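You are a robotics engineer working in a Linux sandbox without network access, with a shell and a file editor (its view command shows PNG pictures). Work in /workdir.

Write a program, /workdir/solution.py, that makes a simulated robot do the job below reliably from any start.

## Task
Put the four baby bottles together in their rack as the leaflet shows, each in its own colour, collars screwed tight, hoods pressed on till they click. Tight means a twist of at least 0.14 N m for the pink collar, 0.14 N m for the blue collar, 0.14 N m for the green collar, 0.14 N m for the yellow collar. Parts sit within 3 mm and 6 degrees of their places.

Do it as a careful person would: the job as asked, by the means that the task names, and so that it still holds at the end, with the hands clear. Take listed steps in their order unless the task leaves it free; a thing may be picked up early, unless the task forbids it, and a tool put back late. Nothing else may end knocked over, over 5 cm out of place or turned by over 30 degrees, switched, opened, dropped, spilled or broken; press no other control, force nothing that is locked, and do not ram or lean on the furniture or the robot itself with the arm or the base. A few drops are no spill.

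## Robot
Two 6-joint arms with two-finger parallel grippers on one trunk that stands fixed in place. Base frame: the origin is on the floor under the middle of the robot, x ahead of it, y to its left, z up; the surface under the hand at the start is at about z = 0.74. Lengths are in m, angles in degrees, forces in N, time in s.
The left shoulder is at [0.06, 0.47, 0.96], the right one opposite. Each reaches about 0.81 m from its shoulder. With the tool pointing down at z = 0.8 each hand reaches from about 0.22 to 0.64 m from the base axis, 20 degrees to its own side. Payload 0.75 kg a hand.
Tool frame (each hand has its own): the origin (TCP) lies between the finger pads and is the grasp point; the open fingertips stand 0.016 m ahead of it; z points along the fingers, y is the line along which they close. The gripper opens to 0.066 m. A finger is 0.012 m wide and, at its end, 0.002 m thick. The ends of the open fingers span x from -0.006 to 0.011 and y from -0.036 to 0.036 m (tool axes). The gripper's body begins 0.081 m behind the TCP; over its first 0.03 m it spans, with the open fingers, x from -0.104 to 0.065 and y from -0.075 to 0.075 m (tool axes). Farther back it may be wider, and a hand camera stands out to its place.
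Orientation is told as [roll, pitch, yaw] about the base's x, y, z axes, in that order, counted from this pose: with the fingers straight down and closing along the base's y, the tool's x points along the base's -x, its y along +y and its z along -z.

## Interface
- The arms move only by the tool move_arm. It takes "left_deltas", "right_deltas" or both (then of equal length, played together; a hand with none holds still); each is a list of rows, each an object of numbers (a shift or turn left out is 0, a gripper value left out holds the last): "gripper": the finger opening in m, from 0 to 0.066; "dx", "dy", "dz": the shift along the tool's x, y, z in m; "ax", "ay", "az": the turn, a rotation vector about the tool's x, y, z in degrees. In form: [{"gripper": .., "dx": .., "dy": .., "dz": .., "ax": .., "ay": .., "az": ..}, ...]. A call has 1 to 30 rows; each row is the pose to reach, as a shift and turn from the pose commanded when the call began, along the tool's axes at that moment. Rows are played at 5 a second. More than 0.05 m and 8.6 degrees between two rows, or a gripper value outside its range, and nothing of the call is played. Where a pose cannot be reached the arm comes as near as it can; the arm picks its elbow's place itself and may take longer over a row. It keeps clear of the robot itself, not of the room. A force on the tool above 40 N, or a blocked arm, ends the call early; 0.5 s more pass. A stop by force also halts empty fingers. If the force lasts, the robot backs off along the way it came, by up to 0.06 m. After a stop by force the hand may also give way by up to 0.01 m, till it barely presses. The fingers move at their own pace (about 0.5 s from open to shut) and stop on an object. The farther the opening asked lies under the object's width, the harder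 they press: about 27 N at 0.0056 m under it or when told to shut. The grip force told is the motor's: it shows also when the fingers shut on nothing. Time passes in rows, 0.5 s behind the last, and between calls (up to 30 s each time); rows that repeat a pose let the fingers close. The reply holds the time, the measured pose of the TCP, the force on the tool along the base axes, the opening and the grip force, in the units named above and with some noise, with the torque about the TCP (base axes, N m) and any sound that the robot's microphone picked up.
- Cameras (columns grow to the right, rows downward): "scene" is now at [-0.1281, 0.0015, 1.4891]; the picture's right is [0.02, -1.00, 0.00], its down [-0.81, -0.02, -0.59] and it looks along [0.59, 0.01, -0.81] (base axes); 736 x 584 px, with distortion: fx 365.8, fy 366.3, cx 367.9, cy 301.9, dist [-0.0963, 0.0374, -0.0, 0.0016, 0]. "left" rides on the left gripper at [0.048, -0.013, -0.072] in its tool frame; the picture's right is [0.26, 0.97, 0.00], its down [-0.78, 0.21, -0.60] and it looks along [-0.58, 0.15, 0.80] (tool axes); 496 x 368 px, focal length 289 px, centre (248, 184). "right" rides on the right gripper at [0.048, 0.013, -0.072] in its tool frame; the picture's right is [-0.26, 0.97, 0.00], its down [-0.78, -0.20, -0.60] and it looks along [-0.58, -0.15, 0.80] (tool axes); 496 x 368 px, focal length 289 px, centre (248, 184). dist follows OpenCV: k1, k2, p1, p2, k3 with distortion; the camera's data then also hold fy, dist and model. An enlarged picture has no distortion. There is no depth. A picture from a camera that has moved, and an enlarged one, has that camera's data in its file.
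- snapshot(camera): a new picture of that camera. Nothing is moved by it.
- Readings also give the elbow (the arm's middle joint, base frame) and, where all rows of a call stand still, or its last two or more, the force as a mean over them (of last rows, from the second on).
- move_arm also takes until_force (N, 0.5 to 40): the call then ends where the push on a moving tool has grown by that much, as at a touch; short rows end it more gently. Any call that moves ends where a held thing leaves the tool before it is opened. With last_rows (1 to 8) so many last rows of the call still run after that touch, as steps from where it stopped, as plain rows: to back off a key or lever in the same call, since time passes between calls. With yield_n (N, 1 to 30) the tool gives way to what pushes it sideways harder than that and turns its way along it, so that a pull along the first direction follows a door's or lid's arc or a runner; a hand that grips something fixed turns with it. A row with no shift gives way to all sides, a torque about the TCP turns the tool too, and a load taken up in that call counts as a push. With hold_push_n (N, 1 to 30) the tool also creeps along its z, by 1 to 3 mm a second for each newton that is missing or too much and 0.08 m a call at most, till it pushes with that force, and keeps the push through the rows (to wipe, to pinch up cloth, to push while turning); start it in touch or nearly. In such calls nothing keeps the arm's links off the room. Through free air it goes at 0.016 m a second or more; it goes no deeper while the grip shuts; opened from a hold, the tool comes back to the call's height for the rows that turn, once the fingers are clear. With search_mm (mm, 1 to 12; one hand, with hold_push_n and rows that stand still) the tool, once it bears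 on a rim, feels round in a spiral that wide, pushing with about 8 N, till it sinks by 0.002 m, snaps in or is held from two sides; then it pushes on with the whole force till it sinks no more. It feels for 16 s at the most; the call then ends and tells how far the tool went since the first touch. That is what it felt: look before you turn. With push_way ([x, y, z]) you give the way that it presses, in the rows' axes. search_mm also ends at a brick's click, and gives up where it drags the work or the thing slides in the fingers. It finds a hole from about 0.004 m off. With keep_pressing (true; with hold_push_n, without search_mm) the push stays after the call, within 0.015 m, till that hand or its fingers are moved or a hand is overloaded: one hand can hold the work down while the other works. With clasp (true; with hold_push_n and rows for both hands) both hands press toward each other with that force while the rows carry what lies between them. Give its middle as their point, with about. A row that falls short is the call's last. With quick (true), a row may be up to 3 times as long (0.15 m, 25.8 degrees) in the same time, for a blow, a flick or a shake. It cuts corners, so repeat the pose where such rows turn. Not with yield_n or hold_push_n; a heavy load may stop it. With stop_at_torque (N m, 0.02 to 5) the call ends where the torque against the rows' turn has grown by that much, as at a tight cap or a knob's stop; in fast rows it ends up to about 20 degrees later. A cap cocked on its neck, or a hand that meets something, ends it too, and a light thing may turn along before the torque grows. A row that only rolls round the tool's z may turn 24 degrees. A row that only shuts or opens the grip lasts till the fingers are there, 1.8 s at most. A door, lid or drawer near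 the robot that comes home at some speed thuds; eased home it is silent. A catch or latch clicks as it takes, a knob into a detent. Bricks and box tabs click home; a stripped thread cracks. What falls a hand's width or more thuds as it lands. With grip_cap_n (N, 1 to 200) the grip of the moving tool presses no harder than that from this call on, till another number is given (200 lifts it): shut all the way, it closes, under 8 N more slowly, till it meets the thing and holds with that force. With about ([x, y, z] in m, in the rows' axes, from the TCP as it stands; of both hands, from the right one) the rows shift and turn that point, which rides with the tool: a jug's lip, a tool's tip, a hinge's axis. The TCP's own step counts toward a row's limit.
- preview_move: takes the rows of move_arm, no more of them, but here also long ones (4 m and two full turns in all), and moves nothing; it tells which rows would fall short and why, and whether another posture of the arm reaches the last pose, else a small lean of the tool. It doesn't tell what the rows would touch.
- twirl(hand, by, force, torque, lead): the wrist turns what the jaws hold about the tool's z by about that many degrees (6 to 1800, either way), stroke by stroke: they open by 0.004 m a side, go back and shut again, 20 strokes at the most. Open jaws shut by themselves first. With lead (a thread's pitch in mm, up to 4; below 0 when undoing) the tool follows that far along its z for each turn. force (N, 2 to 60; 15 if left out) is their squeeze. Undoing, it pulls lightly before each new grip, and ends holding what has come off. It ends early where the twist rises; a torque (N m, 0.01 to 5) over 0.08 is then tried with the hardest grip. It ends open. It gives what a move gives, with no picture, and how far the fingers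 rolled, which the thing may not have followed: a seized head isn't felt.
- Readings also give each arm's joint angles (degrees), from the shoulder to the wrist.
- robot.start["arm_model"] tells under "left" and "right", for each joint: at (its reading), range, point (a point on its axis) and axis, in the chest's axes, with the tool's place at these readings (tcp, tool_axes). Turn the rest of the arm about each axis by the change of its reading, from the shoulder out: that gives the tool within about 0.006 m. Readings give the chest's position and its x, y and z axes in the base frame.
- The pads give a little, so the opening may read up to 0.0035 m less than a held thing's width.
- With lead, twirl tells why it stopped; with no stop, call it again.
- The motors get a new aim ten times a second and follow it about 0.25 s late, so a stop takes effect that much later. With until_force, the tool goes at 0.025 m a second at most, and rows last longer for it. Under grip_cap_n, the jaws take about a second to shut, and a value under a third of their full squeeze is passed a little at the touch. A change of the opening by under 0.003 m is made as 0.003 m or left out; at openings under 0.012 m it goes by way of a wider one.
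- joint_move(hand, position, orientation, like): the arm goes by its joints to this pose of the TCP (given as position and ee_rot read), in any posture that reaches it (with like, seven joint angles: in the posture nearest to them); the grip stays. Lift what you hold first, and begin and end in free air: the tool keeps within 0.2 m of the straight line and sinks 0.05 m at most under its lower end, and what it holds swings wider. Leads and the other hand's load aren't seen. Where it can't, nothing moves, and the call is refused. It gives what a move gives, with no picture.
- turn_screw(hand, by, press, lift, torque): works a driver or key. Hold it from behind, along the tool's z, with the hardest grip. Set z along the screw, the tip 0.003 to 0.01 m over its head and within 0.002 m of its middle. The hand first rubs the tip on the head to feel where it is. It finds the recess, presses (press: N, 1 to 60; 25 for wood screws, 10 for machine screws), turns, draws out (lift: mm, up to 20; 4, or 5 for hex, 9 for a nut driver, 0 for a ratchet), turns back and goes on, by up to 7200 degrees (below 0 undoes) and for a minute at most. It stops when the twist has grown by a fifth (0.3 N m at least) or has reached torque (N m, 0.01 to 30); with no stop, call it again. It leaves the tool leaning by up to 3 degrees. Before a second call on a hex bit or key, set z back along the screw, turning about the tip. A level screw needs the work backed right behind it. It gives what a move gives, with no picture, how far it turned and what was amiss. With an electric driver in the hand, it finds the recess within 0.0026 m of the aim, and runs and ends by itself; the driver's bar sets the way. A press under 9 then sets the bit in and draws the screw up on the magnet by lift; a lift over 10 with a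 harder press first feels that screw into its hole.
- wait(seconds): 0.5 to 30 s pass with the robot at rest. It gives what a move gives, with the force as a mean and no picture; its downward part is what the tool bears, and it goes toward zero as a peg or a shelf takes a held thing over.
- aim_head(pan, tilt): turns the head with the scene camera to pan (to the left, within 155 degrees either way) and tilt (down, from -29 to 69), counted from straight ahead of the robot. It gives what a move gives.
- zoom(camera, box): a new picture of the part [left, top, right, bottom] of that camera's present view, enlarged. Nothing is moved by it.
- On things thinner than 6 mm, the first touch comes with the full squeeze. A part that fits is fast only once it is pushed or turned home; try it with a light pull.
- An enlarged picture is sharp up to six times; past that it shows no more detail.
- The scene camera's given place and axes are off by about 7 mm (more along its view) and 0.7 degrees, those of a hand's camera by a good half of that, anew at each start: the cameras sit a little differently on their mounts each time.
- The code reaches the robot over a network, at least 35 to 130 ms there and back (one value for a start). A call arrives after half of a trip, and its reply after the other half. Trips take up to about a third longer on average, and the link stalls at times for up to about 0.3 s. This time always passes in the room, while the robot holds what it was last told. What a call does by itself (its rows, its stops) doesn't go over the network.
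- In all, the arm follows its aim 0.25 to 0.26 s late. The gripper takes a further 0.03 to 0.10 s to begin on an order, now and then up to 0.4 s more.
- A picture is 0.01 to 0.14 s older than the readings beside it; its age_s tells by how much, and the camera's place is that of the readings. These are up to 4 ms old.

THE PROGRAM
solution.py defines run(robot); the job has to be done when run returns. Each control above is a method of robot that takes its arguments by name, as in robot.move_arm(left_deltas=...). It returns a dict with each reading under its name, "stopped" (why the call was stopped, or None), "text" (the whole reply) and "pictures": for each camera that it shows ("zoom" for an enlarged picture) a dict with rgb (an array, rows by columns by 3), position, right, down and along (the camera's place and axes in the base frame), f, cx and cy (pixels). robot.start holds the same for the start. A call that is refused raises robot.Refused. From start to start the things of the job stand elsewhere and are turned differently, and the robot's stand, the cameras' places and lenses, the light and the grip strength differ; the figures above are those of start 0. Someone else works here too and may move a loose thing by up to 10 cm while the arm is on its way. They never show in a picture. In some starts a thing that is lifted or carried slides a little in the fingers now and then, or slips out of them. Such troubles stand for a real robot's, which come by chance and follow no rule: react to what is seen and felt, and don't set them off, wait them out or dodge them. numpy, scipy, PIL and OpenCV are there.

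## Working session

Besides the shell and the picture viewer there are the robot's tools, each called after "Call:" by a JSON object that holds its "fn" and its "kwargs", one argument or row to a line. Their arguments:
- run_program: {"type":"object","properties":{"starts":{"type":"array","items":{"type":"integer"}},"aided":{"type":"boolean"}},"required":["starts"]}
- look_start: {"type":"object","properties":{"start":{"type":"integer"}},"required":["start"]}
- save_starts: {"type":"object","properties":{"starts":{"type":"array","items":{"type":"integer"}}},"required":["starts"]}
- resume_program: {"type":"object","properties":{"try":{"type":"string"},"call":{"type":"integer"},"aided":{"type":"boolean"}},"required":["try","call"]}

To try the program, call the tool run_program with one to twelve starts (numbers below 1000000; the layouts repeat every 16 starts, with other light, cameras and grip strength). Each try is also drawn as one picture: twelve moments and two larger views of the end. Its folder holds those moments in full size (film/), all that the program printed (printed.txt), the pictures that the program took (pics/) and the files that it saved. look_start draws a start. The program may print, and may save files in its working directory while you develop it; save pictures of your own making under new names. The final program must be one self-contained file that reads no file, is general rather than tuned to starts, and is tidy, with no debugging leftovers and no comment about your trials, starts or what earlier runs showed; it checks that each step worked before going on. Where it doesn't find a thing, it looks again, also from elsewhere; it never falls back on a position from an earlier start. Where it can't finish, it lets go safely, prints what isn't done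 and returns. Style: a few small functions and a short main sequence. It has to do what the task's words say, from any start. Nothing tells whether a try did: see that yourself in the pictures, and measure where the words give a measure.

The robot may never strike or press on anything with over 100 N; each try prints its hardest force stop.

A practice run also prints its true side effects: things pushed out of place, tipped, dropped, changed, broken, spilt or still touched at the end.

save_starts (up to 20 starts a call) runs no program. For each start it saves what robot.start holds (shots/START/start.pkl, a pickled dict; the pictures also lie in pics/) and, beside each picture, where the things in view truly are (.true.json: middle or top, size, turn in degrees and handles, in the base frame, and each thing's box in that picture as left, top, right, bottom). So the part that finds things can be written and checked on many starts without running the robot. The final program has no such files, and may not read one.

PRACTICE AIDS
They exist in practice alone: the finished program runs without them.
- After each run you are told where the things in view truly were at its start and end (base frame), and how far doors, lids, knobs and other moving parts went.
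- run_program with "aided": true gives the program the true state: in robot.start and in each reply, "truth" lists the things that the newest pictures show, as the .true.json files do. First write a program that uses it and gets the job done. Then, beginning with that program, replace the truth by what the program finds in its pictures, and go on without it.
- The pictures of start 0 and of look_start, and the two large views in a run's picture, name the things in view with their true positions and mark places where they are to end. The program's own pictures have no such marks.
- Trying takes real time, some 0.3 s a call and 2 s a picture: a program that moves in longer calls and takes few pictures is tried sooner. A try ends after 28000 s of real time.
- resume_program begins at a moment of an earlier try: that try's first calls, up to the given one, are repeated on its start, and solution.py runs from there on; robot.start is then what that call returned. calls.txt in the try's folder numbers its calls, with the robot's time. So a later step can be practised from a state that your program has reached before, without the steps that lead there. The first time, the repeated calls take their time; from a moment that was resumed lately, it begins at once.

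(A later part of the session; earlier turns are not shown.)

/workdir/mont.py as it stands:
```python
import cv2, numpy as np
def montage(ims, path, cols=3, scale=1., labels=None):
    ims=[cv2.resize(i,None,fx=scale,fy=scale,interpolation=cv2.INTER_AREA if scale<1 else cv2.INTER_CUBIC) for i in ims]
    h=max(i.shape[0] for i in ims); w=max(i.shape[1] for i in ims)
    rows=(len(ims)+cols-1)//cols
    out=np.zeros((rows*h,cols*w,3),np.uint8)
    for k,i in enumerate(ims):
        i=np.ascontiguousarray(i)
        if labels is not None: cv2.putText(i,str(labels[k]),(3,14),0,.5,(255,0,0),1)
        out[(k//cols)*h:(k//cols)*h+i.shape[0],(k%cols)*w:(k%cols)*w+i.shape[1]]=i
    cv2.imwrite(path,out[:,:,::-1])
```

View /workdir/v/a.png

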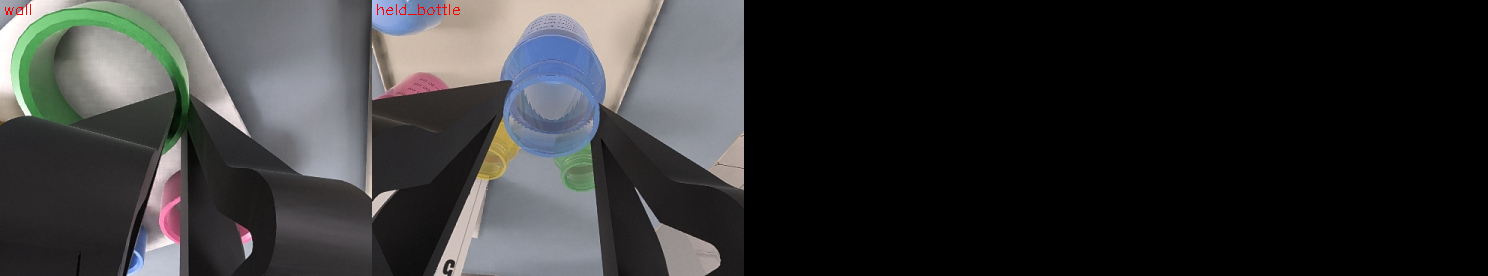

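```bash
cd /workdir; ls; wc -l src/*.py exp*.py dev.py
```

```text
__pycache__
base.py
build.sh
camfit.pkl
camfit2.pkl
dev.py
e.py
exp.py
exp_common.py
kin.py
mont.py
o1.txt
o2.txt
pics
plot.py
runs
shots
show_truth.py
solution.py
src
start0
t1.py
t2.py
t3.py
t4.py
t5.py
t6.py
v
vis0.py
vis1.py
  127 src/a_geom.py
   11 src/b_shapes.py
  161 src/c_vision.py
  197 src/d_arm.py
   56 src/e_calib.py
   24 exp.py
   61 exp_common.py
   28 dev.py
  665 total
```

```bash
cd /workdir; cat src/a_geom.py src/b_shapes.py src/c_vision.py
```

```text
"""Puts four baby bottles together in their rack: bottles, vent tubes, teats, collars, hoods."""
import cv2
import numpy as np
from scipy.optimize import least_squares
from scipy.spatial.transform import Rotation

TABLE = 0.74
UP = np.array([0., 0., 1.])
DOWNWARD = np.diag([-1., 1., -1.])
COLOURS = ('pink', 'blue', 'green', 'yellow')
HUES = dict(pink=332, blue=215, green=130, yellow=48, vent=265, teat=33)


# ---------------------------------------------------------------- geometry

def turn(vector):
    return Rotation.from_rotvec(vector, degrees=True).as_matrix()


def turn_of(matrix):
    return Rotation.from_matrix(matrix).as_rotvec(degrees=True)


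def unit(v):
    return v / np.linalg.norm(v, axis=-1, keepdims=True)


def norm(v):
    return float(np.linalg.norm(v))


def heading(v):
    return float(np.degrees(np.arctan2(v[1], v[0])))


def wrap(angle):
    return (angle + 180) % 360 - 180


def swing(a, b):
    """The shortest turn that takes direction a to direction b."""
    c = np.cross(a, b)
    return turn(c / max(norm(c), 1e-12) * np.degrees(np.arctan2(norm(c), a @ b)))


class Pose:
    def __init__(self, p, R=np.eye(3)):
        self.p, self.R = np.array(p, float), R

    def __matmul__(self, other):
        return Pose(self.out(other.p), self.R @ other.R)

    def inv(self):
        return Pose(-self.p @ self.R, self.R.T)

    def out(self, points):
        return points @ self.R.T + self.p

    def into(self, points):
        return (points - self.p) @ self.R

    def shifted(self, by):
        return Pose(self.p + by, self.R)

    def turned(self, Q, about):
        return Pose(about + Q @ (self.p - about), Q @ self.R)

    @property
    def axis(self):
        return self.R[:, 2]

    @property
    def lean(self):
        return float(np.degrees(np.arccos(np.clip(self.R[2, 2], -1, 1))))


class Shape:
    """A solid of revolution, given by its profile (r, z) in mm, anticlockwise."""
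    CELL = 0.0002

    def __init__(self, profile):
        self.points = p = np.array(profile, float) / 1000
        self.steps = np.roll(p, -1, 0) - p
        self.normals = unit(self.steps[:, ::-1] * [1, -1])
        self.radius, self.height = p.max(0)
        self.middle = UP * self.height / 2
        self.bound = np.hypot(p[:, 0], p[:, 1] - self.height / 2).max()
        cells = p / self.CELL + [-0.5, 1.5]
        self.mask = np.zeros(cells.max(0)[::-1].astype(int) + 4, np.uint8)
        cv2.fillPoly(self.mask, [np.round(cells * 16).astype(np.int32)], 1, shift=4)

    def inside(self, q):
        i = np.clip((q[..., 2] / self.CELL + 2).astype(int), 0, self.mask.shape[0] - 1)
        j = np.minimum((np.hypot(q[..., 0], q[..., 1]) / self.CELL).astype(int), self.mask.shape[1] - 1)
        return self.mask[i, j] > 0

    def hits(self, eye, points):
        """How far from the eye the rays through the points first meet the solid (inf if never)."""
        rays = unit(points - eye)
        nearest = rays @ (self.middle - eye)
        near = np.linalg.norm(eye + rays * nearest[:, None] - self.middle, axis=1) < self.bound
        t = nearest[near, None] + np.arange(-self.bound, self.bound, 0.0008)
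        far = np.full(len(points), np.inf)
        far[near] = np.where(self.inside(eye + rays[near, None] * t[..., None]), t, np.inf).min(1, initial=np.inf)
        return far

    def contour(self, eye, gap):
        """Points where the line of sight grazes the surface, with their outward normals."""
        rho, found = np.hypot(*eye[:2]) + 1e-9, []
        for i, ((r, z), n, step) in enumerate(zip(self.points, self.normals, self.steps)):
            m = self.normals[i - 1]
            if r > 0 and m[0] * n[1] > m[1] * n[0]:
                a = np.linspace(-np.pi, np.pi, int(2 * np.pi * r / gap) + 2, endpoint=False)
                g, h = (v[0] * (rho * np.cos(a) - r) + v[1] * (eye[2] - z) for v in (m, n))
                k = g * h < 0
                blend = unit(abs(h[k, None]) * m + abs(g[k, None]) * n)
                found.append(np.c_[np.tile([r, z], (k.sum(), 1)), a[k], blend])
            side = n[0] * r - n[1] * (eye[2] - z)
            if abs(side) < abs(n[0]) * rho and r + step[0] / 2 > 0:
                count, a = int(norm(step) / gap) + 1, np.arccos(side / (n[0] * rho))
                line = self.points[i] + np.outer((np.arange(count) + 0.5) / count, step)
                found += [np.c_[line, np.tile([b, *n], (count, 1))] for b in (a, -a)]
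        r, z, a, nr, nz = np.vstack(found).T
        c, s = np.cos(a + np.arctan2(eye[1], eye[0])), np.sin(a + np.arctan2(eye[1], eye[0]))
        return np.c_[r * c, r * s, z], np.c_[nr * c, nr * s, nz]


SHAPES = dict(
    ring=Shape([(26.6, 0), (31.4, 0), (31.4, 19.5), (27.9, 19.5), (26.6, 17.6)]),
    bottle=Shape([(0, 0), (24, 0), (25.5, 3), (25.5, 56), (26, 56), (26, 70), (23.8, 75), (18.8, 82.8), (18.8, 98), (0, 98)]),
    vent=Shape([(0, 0), (2.8, 0), (3.8, 1.5), (3.8, 38), (12.8, 38), (15.8, 40.4), (15.8, 42.7), (18.5, 42.7), (18.5, 45),
                (7.2, 45), (7.2, 54.5), (5.8, 56), (0, 56)]),
    teat=Shape([(0, 0), (18.3, 0), (18.3, 2.6), (14.8, 2.6), (14.8, 12.3), (11.5, 17), (6, 24.5), (5.1, 31.5), (6, 38),
                (4.2, 41), (2.5, 42), (0, 42)]),
    collar=Shape([(20, 0), (26.4, 0), (26.4, 13.5), (22.6, 13.5), (22.6, 19), (15.8, 19), (15.8, 16.3), (20, 16.3)]),
    hood=Shape([(0, 0), (26.4, 0), (25.3, 20), (23.9, 40), (22, 46), (19, 49), (15.8, 50), (0, 50)]))


class Part:
    def __init__(self, kind, colour, pose):
        self.kind, self.colour, self.pose, self.shape = kind, colour, pose, SHAPES[kind]

    def __str__(self):
        return self.kind if self.kind == self.colour else f'{self.colour} {self.kind}'

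    def at(self, pose):
        return Part(self.kind, self.colour, pose)

    @property
    def middle(self):
        return self.pose.out(self.shape.middle)

    def hits(self, eye, points):
        return self.shape.hits(self.pose.into(eye), self.pose.into(points))

    def outline(self, eye, others=(), gap=0.002):
        """The stretch of the part's outline that shows against another colour, with its normals."""
        points, normals = self.shape.contour(self.pose.into(eye), gap)
        points, normals = self.pose.out(points), normals @ self.pose.R.T
        beside, far = points + normals * 0.0006, np.linalg.norm(points - eye, axis=1)
        free = np.isinf(self.hits(eye, beside))
        for other in others:
            if norm(np.cross(unit(self.middle - eye), other.middle - eye)) < 2 * self.shape.bound + other.shape.bound:
                free &= other.hits(eye, beside) > (1e3 if other.colour == self.colour else far)
        return points[free], normals[free]


# ---------------------------------------------------------------- pictures

def likeness(rgb, colour):
    """From 0 to 1: how much each pixel has this part colour."""
    hue, saturation, value = np.moveaxis(cv2.cvtColor(rgb / np.float32(255), cv2.COLOR_RGB2HSV), -1, 0)
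    off = abs(wrap(hue - HUES[colour]))
    return np.clip((saturation - 0.2) / 0.2, 0, 1) * np.clip((28 - off) / 12, 0, 1) * np.clip((value - 0.1) / 0.08, 0, 1)


def told_pose(picture):
    u, _, v = np.linalg.svd(np.array([picture['right'], picture['down'], picture['along']]).T)
    return Pose(picture['position'], u @ v)


class View:
    """A picture with the pose of its camera."""

    def __init__(self, picture, pose):
        self.rgb, self.pose = picture['rgb'].astype(np.float32), pose
        self.f, self.centre = picture['f'], np.array([picture['cx'], picture['cy']]) - 0.5
        self.size, self.maps = np.array(self.rgb.shape[1::-1]), {}

    def pixel(self, points):
        q = self.pose.into(points)
        return q[..., :2] / np.maximum(q[..., 2:], 1e-3) * self.f + self.centre

    def on_level(self, pixels, z):
        rays = np.c_[(pixels - self.centre) / self.f, np.ones(len(pixels))] @ self.pose.R.T
        return self.pose.p + rays * (z - self.pose.p[2]) / np.minimum(rays[:, 2:], -1e-3)

    def shows(self, pixels, margin=3):
        return ((pixels > margin) & (pixels < self.size - margin - 1)).all(-1)

    def scale(self, point):
        """Pixels per metre at this point."""
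        return self.f / max(self.pose.into(point)[2], 0.02)

    def like(self, colour):
        if colour not in self.maps:
            self.maps[colour] = likeness(cv2.GaussianBlur(self.rgb, (0, 0), 0.8), colour)
        return self.maps[colour]

    def edges(self, colour, points, normals, reach):
        """Seeks a colour's border across an outline. Gives the outline points with the borders found."""
        pixels = self.pixel(points)
        across = unit(self.pixel(points + normals * 1e-4) - pixels + 1e-9)
        t = np.arange(-reach - 4, reach + 4.1, 0.5)
        lines = pixels[:, None] + across[:, None] * t[:, None]
        rgb = np.mean([sample(self.rgb, lines + k * across[:, None, ::-1] * [-1, 1]) for k in (-1, 0, 1)], 0)
        like = likeness(rgb, colour)
        contrast = np.linalg.norm(rgb[:, 10:-6] - rgb[:, 6:-10], axis=2)
        drop = (like[:, :-16] + like[:, 3:-13] - like[:, 16:] - like[:, 13:-3]) / 2
        drop *= rgb[:, 16:].max(2) > FINGER_DARK
        rows, last = np.arange(len(points)), contrast.shape[1] - 2
        j = np.clip((drop * contrast).argmax(1), 1, last)
        for _ in range(2):
            j = np.clip(j + np.argmax([contrast[rows, j + k] for k in (-1, 0, 1)], 0) - 1, 1, last)
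        a, b, c = (contrast[rows, j + k] for k in (-1, 0, 1))
        offset = t[8:-8][j] + 0.5 * np.clip((a - c) / (2 * (a - 2 * b + c) - 1e-4), -1, 1)
        found = pixels + across * offset[:, None]
        good = (drop[rows, j] > 0.3) & (b > 8) & self.shows(found)
        return points[good], found[good], across[good]


FINGER_DARK = 60


def sample(image, pixels):
    grid = np.clip(pixels, -1e4, 1e4).astype(np.float32)
    return cv2.remap(image, grid[..., 0], grid[..., 1], cv2.INTER_LINEAR, borderMode=cv2.BORDER_REPLICATE)


def match(view, part, shifts, others=()):
    """From 0 to 1, for each shift of the part: its colour lies inside of its outline and not outside."""
    points, normals = part.outline(view.pose.p, others, gap=0.004)
    if len(points) < 6:
        return np.zeros(len(shifts))
    margin = max(0.002, 2 / view.scale(part.middle))
    inner, outer = (view.pixel(points + side * normals + shifts[:, None]) for side in (-margin, margin))
    like = view.like(part.colour)
    seen = view.shows(inner) & view.shows(outer) & (sample(view.rgb, inner).max(2) > FINGER_DARK)
    gain = ((sample(like, inner) - sample(like, outer)) * seen).sum(1)
    return gain / np.maximum(seen.sum(1), 0.6 * len(points))


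def seek(view, part, radius, others=()):
    """The best place for the part on its level within a radius, and how well it matches there."""
    for span, count in ((radius, min(int(radius / 0.002) + 1, 16)), (0.003, 3)):
        steps = np.linspace(-span, span, 2 * count + 1)
        shifts = np.array([(x, y, 0) for x in steps for y in steps])
        scores = match(view, part, shifts, others)
        part = part.at(part.pose.shifted(shifts[scores.argmax()]))
    return part, scores.max()


def fit(views, part, spread, others=(), reaches=(4, 2.5, 1.5, 1.5), prior=None):
    """Fits the part's outline to the pictures. Spread: how far off its pose may be, as x, y, z in mm and
    leans in degrees. Gives the part, the share of its outline that fits, and the information matrix."""
    prior = prior or part
    weight, x = 1 / np.square(spread, dtype=float), np.zeros(5)
    x[:3], x[3:] = (part.middle - prior.middle) * 1000, (turn_of(part.pose.R @ prior.pose.R.T) @ prior.pose.R)[:2]

    def posed(y):
        return prior.pose.turned(turn(prior.pose.R[:, :2] @ y[3:]), prior.middle).shifted(y[:3] / 1000)

    for reach in reaches:
        found, expected = [], 0
        for view in views:
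            points, normals = part.outline(view.pose.p, others, gap=0.0015)
            if len(points):
                mm = view.scale(part.middle) / 1000
                pixels = view.pixel(points + normals * 0.001)
                expected += (view.shows(pixels) & (sample(view.rgb, pixels[None])[0].max(1) > FINGER_DARK)).sum()
                points, pixels, across = view.edges(part.colour, points, normals, max(2, round(reach * mm)))
                found.append((view, part.pose.into(points), pixels, across / max(mm, 1.5) / 0.3))
        if sum(len(f[1]) for f in found) < 12:
            return part, 0., np.diag(weight)

        def misses(y):
            pose = posed(y)
            return np.concatenate([((v.pixel(pose.out(q)) - e) * n).sum(1) for v, q, e, n in found])

        for _ in range(4):
            r = misses(x)
            J = np.array([misses(x + 0.01 * e) - r for e in np.eye(5)]).T / 0.01
            w = 0.25 / (1 + (r / reach) ** 2)
            information = (J.T * w) @ J + np.diag(weight)
            x = x - np.linalg.solve(information, (J.T * w) @ r + weight * x)
        part = part.at(posed(x))
    return part, min(1., (abs(misses(x)) < 2.5).sum() / max(expected, 30)), information
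```

```bash
cd /workdir; cat src/d_arm.py src/e_calib.py
```

```text
# ---------------------------------------------------------------- the arms

class Trouble(Exception):
    """A step did not work."""


JOINTS = [0, 1, 3, 4, 5, 6]
OPEN = 0.066


class Arm:
    """One arm. Poses are those of the real tool: the readings put right by the arm's calibration."""
    SPREAD = np.array([2, 2, 2, 3, 3, 2, 0.05, 0.05, 3, 3, 3, 0.3, 0.3, 0.3])

    def __init__(self, rig, side):
        self.rig, self.side = rig, side
        start = rig.robot.start
        model, chest = start['arm_model'][side], np.array(start['chest position'])
        self.axes, self.pivots = unit(np.array(model['axis'])[JOINTS]), np.array(model['point'])[JOINTS] + chest
        self.zero, self.limits = np.array(model['at'])[JOINTS], np.array(model['range'])[JOINTS]
        self.tool = Pose(model['tcp'] + chest, Rotation.from_matrix(np.array(model['tool_axes']).T).as_matrix())
        self.mount = self.tool.inv() @ told_pose(start['pictures'][side])
        self.shoulder = self.pivots[1]
        self.errors = np.zeros(14)
        self.q, self.aim = self.zero.copy(), self.zero.copy()
        self.held = None

    def chain(self, q):
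        """The tool's pose at these joint angles, and its Jacobian (mm and degrees per degree)."""
        R, t, axes, pivots = np.eye(3), np.zeros(3), [], []
        for axis, pivot, Q in zip(self.axes, self.pivots, turn(self.axes * (q - self.zero)[:, None])):
            axes.append(R @ axis)
            pivots.append(R @ pivot + t)
            R, t = R @ Q, t + R @ (pivot - Q @ pivot)
        pose = Pose(t, R) @ self.tool
        return pose, np.c_[np.radians(np.cross(axes, pose.p - pivots)) * 1000, axes].T

    def real(self, q, errors=None):
        """As chain, with the joints' offsets and their sag."""
        errors = self.errors if errors is None else errors
        bent = q + errors[:6]
        bent[1:3] += errors[6:8] * (self.chain(q)[1][2, 1:3] + [8, 5])
        return self.chain(bent)

    def eye(self, errors=None):
        """The hand camera's pose on the tool."""
        errors = self.errors if errors is None else errors
        return Pose(self.mount.p + errors[8:11] / 1000, turn(errors[11:]) @ self.mount.R)

    def solve(self, goal, q, model=None):
        """Joint angles near q for the goal, and by how many mm or degrees they miss it."""
        for _ in range(25):
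            pose, J = (model or self.real)(q)
            miss = np.r_[(goal.p - pose.p) * 1000, turn_of(goal.R @ pose.R.T)]
            if abs(miss).max() < 0.01:
                break
            step = np.linalg.solve(J.T @ J + 1e-4 * np.eye(6), J.T @ miss)
            q = np.clip(q + step * min(1, 15 / abs(step).max()), *self.limits.T)
        return q, abs(miss).max()

    def angles(self, told, q):
        """Joint angles that fit a told pose of the tool better than the rounded readings q do."""
        pose, J = self.chain(q)
        miss, w = np.r_[(told.p - pose.p) * 1000, turn_of(told.R @ pose.R.T)], np.array([1, 1, 1, 2, 2, 2])
        return q + np.linalg.solve((J.T * w ** 2) @ J + np.eye(6), J.T @ (miss * w ** 2))

    def read(self, reply):
        R = Rotation.from_euler('xyz', reply[self.side + '_ee_rot'], degrees=True).as_matrix() @ DOWNWARD
        self.q = self.angles(Pose(reply[self.side + '_position'], R), np.array(reply[self.side + '_joint angles'])[JOINTS])
        self.width, self.force = reply[self.side + '_grip_width'], np.array(reply[self.side + '_force'])

    @property
    def pose(self):
        return self.real(self.q)[0]

    def facing(self, point, tilt=0., yaw=0., roll=0.):
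        """A pose at the point, the fingers leaning away from the shoulder by tilt."""
        R = turn(UP * (heading(point - self.shoulder) + yaw)) @ turn([0, -tilt, 0]) @ turn(UP * roll) @ DOWNWARD
        return Pose(point, R)

    def play(self, q):
        """How far each joint's aim has to lie off it to move it backward and forward against friction and weight."""
        lever = -self.chain(q)[1][2, 1]
        return (np.array([-0.16, -1.15 - 0.165 * lever, -0.9, -0.15, -0.18, -0.18]),
                np.array([0.19, 0.35 - 0.062 * lever, 0.05, 0.15, 0.2, 0.18]))

    def line(self, goals, step):
        """Joint angles along straight lines through the goals."""
        path = [self.q]
        for goal in goals:
            first = path[-1]
            last, miss = self.solve(goal, first)
            if miss > 2:
                raise Trouble('out of reach')
            start = self.real(first)[0]
            count = int(max(norm(goal.p - start.p) / step, abs(last - first).max() / 7, norm(turn_of(goal.R @ start.R.T)) / 7)) + 1
            for share in np.arange(1, count + 1) / count:
                q = first + share * (last - first)
                path.append(self.solve(Pose(start.p + share * (goal.p - start.p), self.real(q)[0].R), q)[0])

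    def follow(self, path, grip=None, rest=0, **options):
        """Plays a path of joint angles, with each aim leading its joint by the joint's play."""
        aims, reached, way = [], path[0], np.zeros(6)
        for q in path[1:]:
            moves = abs(q - reached) > [0.03, 0.03, 0.04, 0.1, 0.1, 0.3]
            way, reached = np.where(moves, np.sign(q - reached), way), np.where(moves, q, reached)
            back, forth = self.play(q)
            lead = (back + forth) / 2 + way * (forth - back) / 2
            aims.append(reached + lead)
        reply = self.play_aims(aims + aims[-1:] * rest, grip, **options)
        if hasattr(self.rig, 'log'): self.rig.log.append(dict(side=self.side, q0=path[0], goal=reached, way=way, lead=lead, aim=self.aim.copy(), q=self.q.copy(), J=self.chain(self.q)[1], n=len(aims), stopped=reply['stopped']))
        back, forth = self.play(self.q)
        slack = self.aim - self.q
        self.aim += np.clip(slack, back - 0.3, forth + 0.3) - slack
        return reply

    def play_aims(self, aims, grip, **options):
        dense = [self.aim]
        for aim in aims:
            a, b = self.chain(dense[-1])[0], self.chain(aim)[0]
            count = int(max(norm(b.p - a.p) / 0.047, norm(turn_of(b.R @ a.R.T)) / 8.2)) + 1
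            dense += list(np.linspace(dense[-1], aim, count + 1)[1:])
        for first in range(1, len(dense), 30):
            rows, origin = [], self.chain(self.aim)[0].inv()
            for aim in dense[first:first + 30]:
                step = origin @ self.chain(aim)[0]
                rows.append(dict(zip(('dx', 'dy', 'dz', 'ax', 'ay', 'az'), map(float, np.r_[step.p, turn_of(step.R)]))))
            if grip is not None:
                rows = [dict(row, gripper=float(grip)) for row in rows]
            reply = self.rig.call('move_arm', **{self.side + '_deltas': rows}, **options)
            self.aim = self.q.copy() if reply['stopped'] else aim.copy()
            if reply['stopped']:
                break
        return reply

    def move(self, *goals, step=0.035, **options):
        return self.follow(self.line(goals, step), **options)

    def settle(self, goal, within=0.001, tries=5, point=np.zeros(3)):
        """Corrects until a point on the tool is this near to where the goal has it."""
        for _ in range(tries):
            if norm(self.pose.out(point) - goal.out(point)) < within:
                break
            self.move(goal)

    def grip(self, width, **options):
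        return self.rig.call('move_arm', **{self.side + '_deltas': [{'gripper': float(width)}]}, **options)

    def look(self, point=None, size=None):
        """A picture by the hand camera; of this size in m around the point, if one is given."""
        picture = self.rig.picture(self.side, self.pose @ self.eye(), self.rig.robot.start['pictures'][self.side], point, size)
        self.q = self.angles(told_pose(picture) @ self.mount.inv(), self.q)
        view = View(picture, self.pose @ self.eye())
        view.q, view.arm = self.q, self
        return view


class Rig:
    def __init__(self, robot):
        self.robot = robot
        self.left, self.right = self.arms = Arm(self, 'left'), Arm(self, 'right')
        self.head = robot.start['pictures']['scene']
        self.errors = np.zeros(6)
        self.note(robot.start)

    def note(self, reply):
        self.last = reply
        for arm in self.arms:
            arm.read(reply)
        return reply

    def call(self, control, **arguments):
        return self.note(getattr(self.robot, control)(**arguments))

    def eye(self, errors=None):
        errors = self.errors if errors is None else errors
        return told_pose(self.head) @ Pose(errors[:3] / 1000, turn(errors[3:]))

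    def picture(self, camera, pose, lens, point, size):
        if point is None:
            return self.robot.snapshot(camera=camera)['pictures'][camera]
        q, whole = pose.into(point), np.array(lens['rgb'].shape[1::-1])
        flat = q[:2] / q[2]
        flat *= 1 + np.polyval([*lens.get('dist', [0, 0])[1::-1], 0], flat @ flat)
        half = whole / 2 * np.clip(size / q[2] * lens['f'] / whole[1], 1 / 6, 1)
        centre = np.clip(flat * lens['f'] + [lens['cx'], lens['cy']], half, whole - half)
        box = [int(round(v)) for v in (*(centre - half), *(centre + half))]
        return self.robot.zoom(camera=camera, box=box)['pictures']['zoom']

    def look(self, point, size):
        """A picture by the head's camera, of this size in m around the point."""
        view = View(self.picture('scene', self.eye(), self.head, point, size), self.eye())
        view.arm = None
        return view


# ---------------------------------------------------------------- calibration

RING_PLACES = dict(pink=(1, 1), blue=(1, -1), green=(-1, 1), yellow=(-1, -1))
RING_FOOT = TABLE + 0.0095


def rings_of(rack):
    """The four rings of a rack at (x, y, yaw)."""
    frame = Pose([rack[0], rack[1], RING_FOOT], turn(UP * rack[2]))
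    return [Part('ring', c, Pose(frame.out(np.array([*RING_PLACES[c], 0]) * 0.045))) for c in COLOURS]


def sightings(view, marks, radius):
    """Where the marks' middles lie in the camera's axes: (index, place, weight matrix) for each clear one."""
    found = []
    for index, mark in enumerate(marks):
        if not view.shows(view.pixel(mark.middle), 15):
            continue
        others = [m for m in marks if m is not mark]
        part, score = seek(view, mark, radius, others)
        part, share, information = fit([view], part, [10, 10, 10, 0.01, 0.01], others)
        if score > 0.4 and share > 0.5:
            noise = np.linalg.inv(information[:3, :3]) * 4 + 0.3 ** 2 * np.eye(3)
            weight = np.linalg.cholesky(np.linalg.inv(noise)).T @ view.pose.R
            found.append((index, view.pose.into(part.middle), weight))
    return found


def adjust(rig, rack, loose, seen):
    """Finds the errors of the arms and the head, and the marks' places, that explain all sightings."""
    guess = np.r_[rig.left.errors, rig.right.errors, rig.errors, np.multiply(rack, [1000, 1000, 1]),
                  np.ravel([part.pose.p * 1000 for part in loose])]
    spread = np.r_[Arm.SPREAD, Arm.SPREAD, 5, 5, 8, 0.5, 0.5, 0.5]

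    def split(x):
        return x[34:37] / [1000, 1000, 1], [part.at(Pose(p / 1000)) for part, p in zip(loose, x[37:].reshape(-1, 3))]

    def misses(x):
        rack, loose = split(x)
        middles = [mark.middle for mark in rings_of(rack) + loose]
        out = [x[:34] / spread, (x[39::3] - 1000 * TABLE - 3) / 2, (x[34:] - guess[34:]) / 30]
        for view, found in seen:
            errors = x[:14] if view.arm is rig.left else x[14:28]
            eye = view.arm.real(view.q, errors)[0] @ view.arm.eye(errors) if view.arm else rig.eye(x[28:34])
            out += [weight @ (eye.into(middles[i]) - place) * 1000 for i, place, weight in found]
        return np.concatenate(out)

    result = least_squares(misses, guess, loss='soft_l1', f_scale=1.5, max_nfev=12, diff_step=None)
    x = result.x
    rig.left.errors, rig.right.errors, rig.errors = x[:14], x[14:28], x[28:34]
    for view, _ in seen:
        view.pose = view.arm.real(view.q)[0] @ view.arm.eye() if view.arm else rig.eye()
    rig.misses = result.fun
    return split(x)
```

```bash
cd /workdir; cat exp_common.py exp.py dev.py build.sh
```

```text
import pickle, time
np.set_printoptions(precision=2,suppress=True,linewidth=170)
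def truth_parts(T):
    out=[]
    for t in T:
        n=t['name'].split(); kind={'tube':'vent'}.get(n[-1],n[-1]); col=n[0] if n[0] in COLOURS else kind
        if kind=='rack': rack=[*t['centre'][:2],t['yaw']+90]
        elif t['tilt']==0: out.append(Part(kind,col,Pose(np.r_[t['centre'][:2],t['foot_top_z'][0]])))
    return rack,out
SHOTS=[]
def keep(tag,view):
    SHOTS.append(dict(tag=tag,rgb=view.rgb.astype(np.uint8),f=view.f,cx=view.centre[0]+.5,cy=view.centre[1]+.5,p=view.pose.p,R=view.pose.R,side=view.arm and view.arm.side,q=getattr(view,'q',None),tool=view.arm and (view.arm.pose.p,view.arm.pose.R),width=view.arm and view.arm.width)); return view
def dump(rig): pickle.dump(dict(shots=SHOTS,log=getattr(rig,'log',None),cal=(rig.left.errors,rig.right.errors,rig.errors),head={k:v for k,v in rig.head.items()}),open('data.pkl','wb'))
def park(arm):
    s=np.sign(arm.shoulder[1]); arm.move(arm.facing(np.array([.3,s*.55,1.03])))
PAD=np.array([.0025,0,.010])
TIPS=dict(bottle=.084,vent=.0465,teat=.0045,collar=.003,hood=.02)
WIDTH=dict(bottle=.0376,vent=.0144,teat=.0296,collar=.0528,hood=.05)
def hold_pose(arm,foot,kind,tilt,yaw=0,roll=0):
    g=arm.facing(foot,tilt,yaw,roll); g=g.shifted(foot-g.out(PAD))
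    low=g.out(np.array([[.011,0,.016],[-.006,0,.016]]))[:,2].min()
    return g.shifted(UP*(foot[2]+TIPS[kind]-low))
def least_tilt(arm,p,z):
    for t in range(0,50,5):
        g=arm.facing(np.array([p[0],p[1],z]),t)
        if norm(g.out(np.array([0,0,-.2]))-arm.shoulder)<.585: return t
    return 50
def lift(arm,z):
    p=arm.pose.shifted(UP*(z-arm.pose.p[2])); v=p.out(np.array([0,0,-.2]))-arm.shoulder
    if norm(v)>.595: p=p.shifted(-unit(v*[1,1,0])*(norm(v)-.595)*1.2)
    return p
def travel(arm,g,z=.93):
    a=lift(arm,max(z,arm.pose.p[2])); p=g.shifted(UP*max(0,z-g.p[2])); v=p.out(np.array([0,0,-.2]))-arm.shoulder
    if norm(v)>.595: p=p.shifted(-unit(v*[1,1,0])*(norm(v)-.595)*1.2)
    arm.move(a,p,g)
def TR(rig,names,near=None,view=True):
    r=rig.robot.zoom(camera='scene',box=[120,150,620,450]) 
    for t in r.get('truth',[]):
        if any(n in t['name'] for n in names) and (near is None or norm(np.array(t['centre'][:2])-near[:2])<.04): print('    T',t['name'],t['centre'],t['yaw'],t['tilt'])
def ST(arm,tag=''):
    l=arm.rig.last; s=arm.side; snd=[x for x in l['text'].split('\n') if not x.startswith(('left_','right_','chest','head','time','left j','right j'))]
    print(f"  {tag} t={l['time_s']} p={arm.pose.p*1000} F={l[s+'_force']} T={l[s+'_torque']} g={arm.width},{l[s+'_grip_force']} {snd}")
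def pick(arm,part,tilt,force,yaw=0,roll=0):
    g=hold_pose(arm,part.pose.p,part.kind,tilt,yaw,roll); arm.grip(min(OPEN,WIDTH[part.kind]+.02))
    travel(arm,g.shifted(UP*.04)); v=keep('pre_'+part.kind,arm.look()); q,s=seek(v,part,.012); q,sh,A=fit([v],q,[5,5,1,.1,.1])
    print('pick',part,round(s,2),round(sh,2),(q.pose.p-part.pose.p)*1000)
    g=hold_pose(arm,q.pose.p,part.kind,tilt,yaw,roll); arm.settle(g.shifted(UP*.02),.0015,2); arm.move(g,step=.007); print('  err',(arm.pose.p-g.p)*1000); arm.settle(g,.0015,3)
    keep('at_'+part.kind,arm.look()); arm.grip(0,grip_cap_n=force); ST(arm,'gripped'); held=arm.pose.inv()@q.pose
    arm.move(arm.pose.shifted(UP*.06),step=.015); v=keep('held_'+part.kind,arm.look()); e=q.at(arm.pose@held); f,sh,A=fit([v],e,[3,3,3,3,3]); print('  held',round(sh,2),(f.pose.p-e.pose.p)*1000,round(f.pose.lean,1),np.sqrt(np.diag(np.linalg.inv(A))))
    arm.held=f.at(arm.pose.inv()@f.pose)
def tool_for(arm,foot,yaw=0):
    h=arm.held.pose; t=np.degrees(np.arccos(-h.axis[2])); g=arm.facing(foot,t,yaw); p=g@h
    g=g.turned(swing(p.axis,UP),p.p); return g.shifted(foot-p.p)
def lower(arm,foot,above,yaw=0,over=.002):
    g=tool_for(arm,foot,yaw); travel(arm,g.shifted(UP*(above+.01)),.96); arm.move(g.shifted(UP*above)); arm.settle(g.shifted(UP*above),.0008,4,arm.held.pose.p)
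    print('  above',((arm.pose@arm.held.pose).p-foot)*1000); keep('above_'+arm.held.kind,arm.look()); keep('scene',arm.rig.look(foot+UP*.03,.16))
    arm.move(g.shifted(-UP*over),step=.004); print('  down',((arm.pose@arm.held.pose).p-foot)*1000); ST(arm); keep('down_'+arm.held.kind,arm.look()); keep('scene',arm.rig.look(foot+UP*.03,.16))
def release(arm):
    arm.grip(min(OPEN,WIDTH[arm.held.kind]+.012)); ST(arm,'open'); arm.move(arm.pose.shifted(UP*.06),step=.012); keep('after_'+arm.held.kind,arm.look()); arm.held=None
def setup(robot,cal):
    rig=Rig(robot); rig.log=[]; D=pickle.load(open(f'/workdir/runs/{cal}/data.pkl','rb')); rig.left.errors,rig.right.errors,rig.errors=D['cal']; rig.head=D['head']; return rig
def run(robot):
    rig=setup(robot,'007_start0')
    try: body(rig)
    finally: dump(rig)
def body(rig):
    robot=rig.robot; L,R=rig.arms
    for a in rig.arms: park(a)
    rig.call('aim_head',pan=0,tilt=48); r=robot.snapshot(camera='scene')
    rack,parts=truth_parts(r['truth']); parts=[p.at(p.pose.shifted([0,-.002,0])) for p in parts]
    by=lambda kind,col,near=[0,0]:min([p for p in parts if p.kind==kind and p.colour==col],key=lambda p:norm(p.pose.p[:2]-near))
    ring=rings_of(rack)[2]
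    g=L.facing(ring.pose.p); wall=ring.pose.p+g.R[:,1]*.029; g=Pose(wall+UP*.021,g.R)
    L.grip(.03); travel(L,g.shifted(UP*.03)); L.move(g,step=.01); L.settle(g,.002,2); L.grip(0); ST(L,'wall'); keep('wall',L.look())
    to=np.array([.37,.07,0])-[*rack[:2],0]; g2=g.turned(turn(UP*-rack[2]),np.array([*rack[:2],0])).shifted(to)
    L.move(g2,step=.012); ST(L,'dragged'); print((L.pose.p-g2.p)*1000); L.settle(g2,.002,2); TR(rig,['rack']); L.grip(.025); L.move(L.pose.shifted(UP*.1)); TR(rig,['rack'])
    rack,_=truth_parts(robot.snapshot(camera='scene')['truth']); ring=rings_of(rack)[1]
    b=by('bottle','blue'); g=L.facing(ring.pose.p+UP*.15,least_tilt(L,ring.pose.p,.9)); travel(L,g.shifted(-unit(g.p-L.shoulder)*[.04,.04,0])); v=keep('ring',L.look()); q,s=seek(v,ring,.01); q,sh,A=fit([v],q,[5,5,1,.1,.1]); print('ring',s,sh,(q.pose.p-ring.pose.p)*1000)
    foot=q.pose.p*[1,1,0]+UP*.748; tl=least_tilt(L,foot,.9); tr=least_tilt(R,foot,.9); print('tilts',tl,tr)
    pick(L,b,tl,12); TR(rig,['blue feeding']); lower(L,foot,.028); TR(rig,['blue feeding','rack']); release(L); TR(rig,['blue feeding','rack']); park(L)
    g=R.facing(foot+UP*.14,tr); travel(R,g); v=keep('bottle',R.look()); bt=b.at(Pose(foot)); q,s=seek(v,bt,.008,[ring]); q,sh,A=fit([v],q,[5,5,1,.1,.1],[ring]); print('bottle',s,sh,(q.pose.p-foot)*1000); foot=q.pose.p
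    pick(R,by('vent','vent',[.495,-.335]),tr,8); lower(R,foot+UP*(.098-.0427),.012); TR(rig,['blue feeding','vent'],foot); release(R); TR(rig,['blue feeding','vent'],foot)
    pick(R,by('teat','teat',[.423,-.085]),tr,6); lower(R,foot+UP*.1003,.016); TR(rig,['teat','vent'],foot); release(R); TR(rig,['teat','vent'],foot)
    pick(R,by('collar','blue'),tr,15); lower(R,foot+UP*.093,.055,30,.006); TR(rig,['blue','teat','vent'],foot)
    pickle.dump((foot,R.held.pose.p,R.held.pose.R,L.aim,R.aim),open('state.pkl','wb'))
import glob, pickle, json, sys
def load(*names):
    g={}
    exec('\n'.join(open(f).read() for f in sorted(glob.glob('/workdir/src/*.py')) if not names or f.split('/')[-1][0] in names[0]), g); return g
globals().update({k:v for k,v in load().items() if not k.startswith('__')})
from mont import montage
np.set_printoptions(precision=2,suppress=True,linewidth=170)
def loadpic(path):
    p=json.load(open(path[:-4]+'.json')); p['rgb']=cv2.imread(path)[:,:,::-1].copy(); return p
def draw(view, parts, scale=1, col=(255,0,0), im=None, gap=.002):
    if im is None: im = cv2.resize(view.rgb.astype(np.uint8), None, fx=scale, fy=scale, interpolation=cv2.INTER_CUBIC)
    for s in parts:
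        for u in view.pixel(s.outline(view.pose.p,[o for o in parts if o is not s],gap)[0]):
            if np.abs(u).max() < 1e4: cv2.circle(im, tuple(int(a) for a in np.round(((u + .5) * scale - .5) * 16)), 12, col, -1, cv2.LINE_AA, 4)
    return im
def truth_parts(T):
    out=[]
    for t in T:
        n=t['name'].split(); kind={'tube':'vent'}.get(n[-1],n[-1]); col=n[0] if n[0] in COLOURS else kind
        if kind=='rack':
            R=turn([0,0,t['yaw']+90])
            out+=[Part('ring',c,Pose(np.r_[t['centre'][:2],.769-SHAPES['ring'].height]+R@[a*.045,b*.045,0])) for c,a,b in (('pink',1,1),('blue',1,-1),('green',-1,1),('yellow',-1,-1))]
        elif t['tilt']==0: out.append(Part(kind,col,Pose(np.r_[t['centre'][:2],t['foot_top_z'][0]])))
    return out
def shot_view(s):
    v=View(s,Pose(s['p'],s['R'])); v.tag=s['tag']; v.tool=s['tool'] and Pose(*s['tool']); v.side=s['side']; v.width=s.get('width'); v.q=s.get('q'); return v
def run_data(name):
    D=pickle.load(open(f'/workdir/runs/{name}/data.pkl','rb')); D['views']=[shot_view(s) for s in D['shots']]; return D
#!/bin/bash
# build.sh exp.py : src modules + experiment ; build.sh : final
cat src/[a-y]_*.py ${1:-src/z_main.py} > solution.py; python3 -m py_compile solution.py
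```

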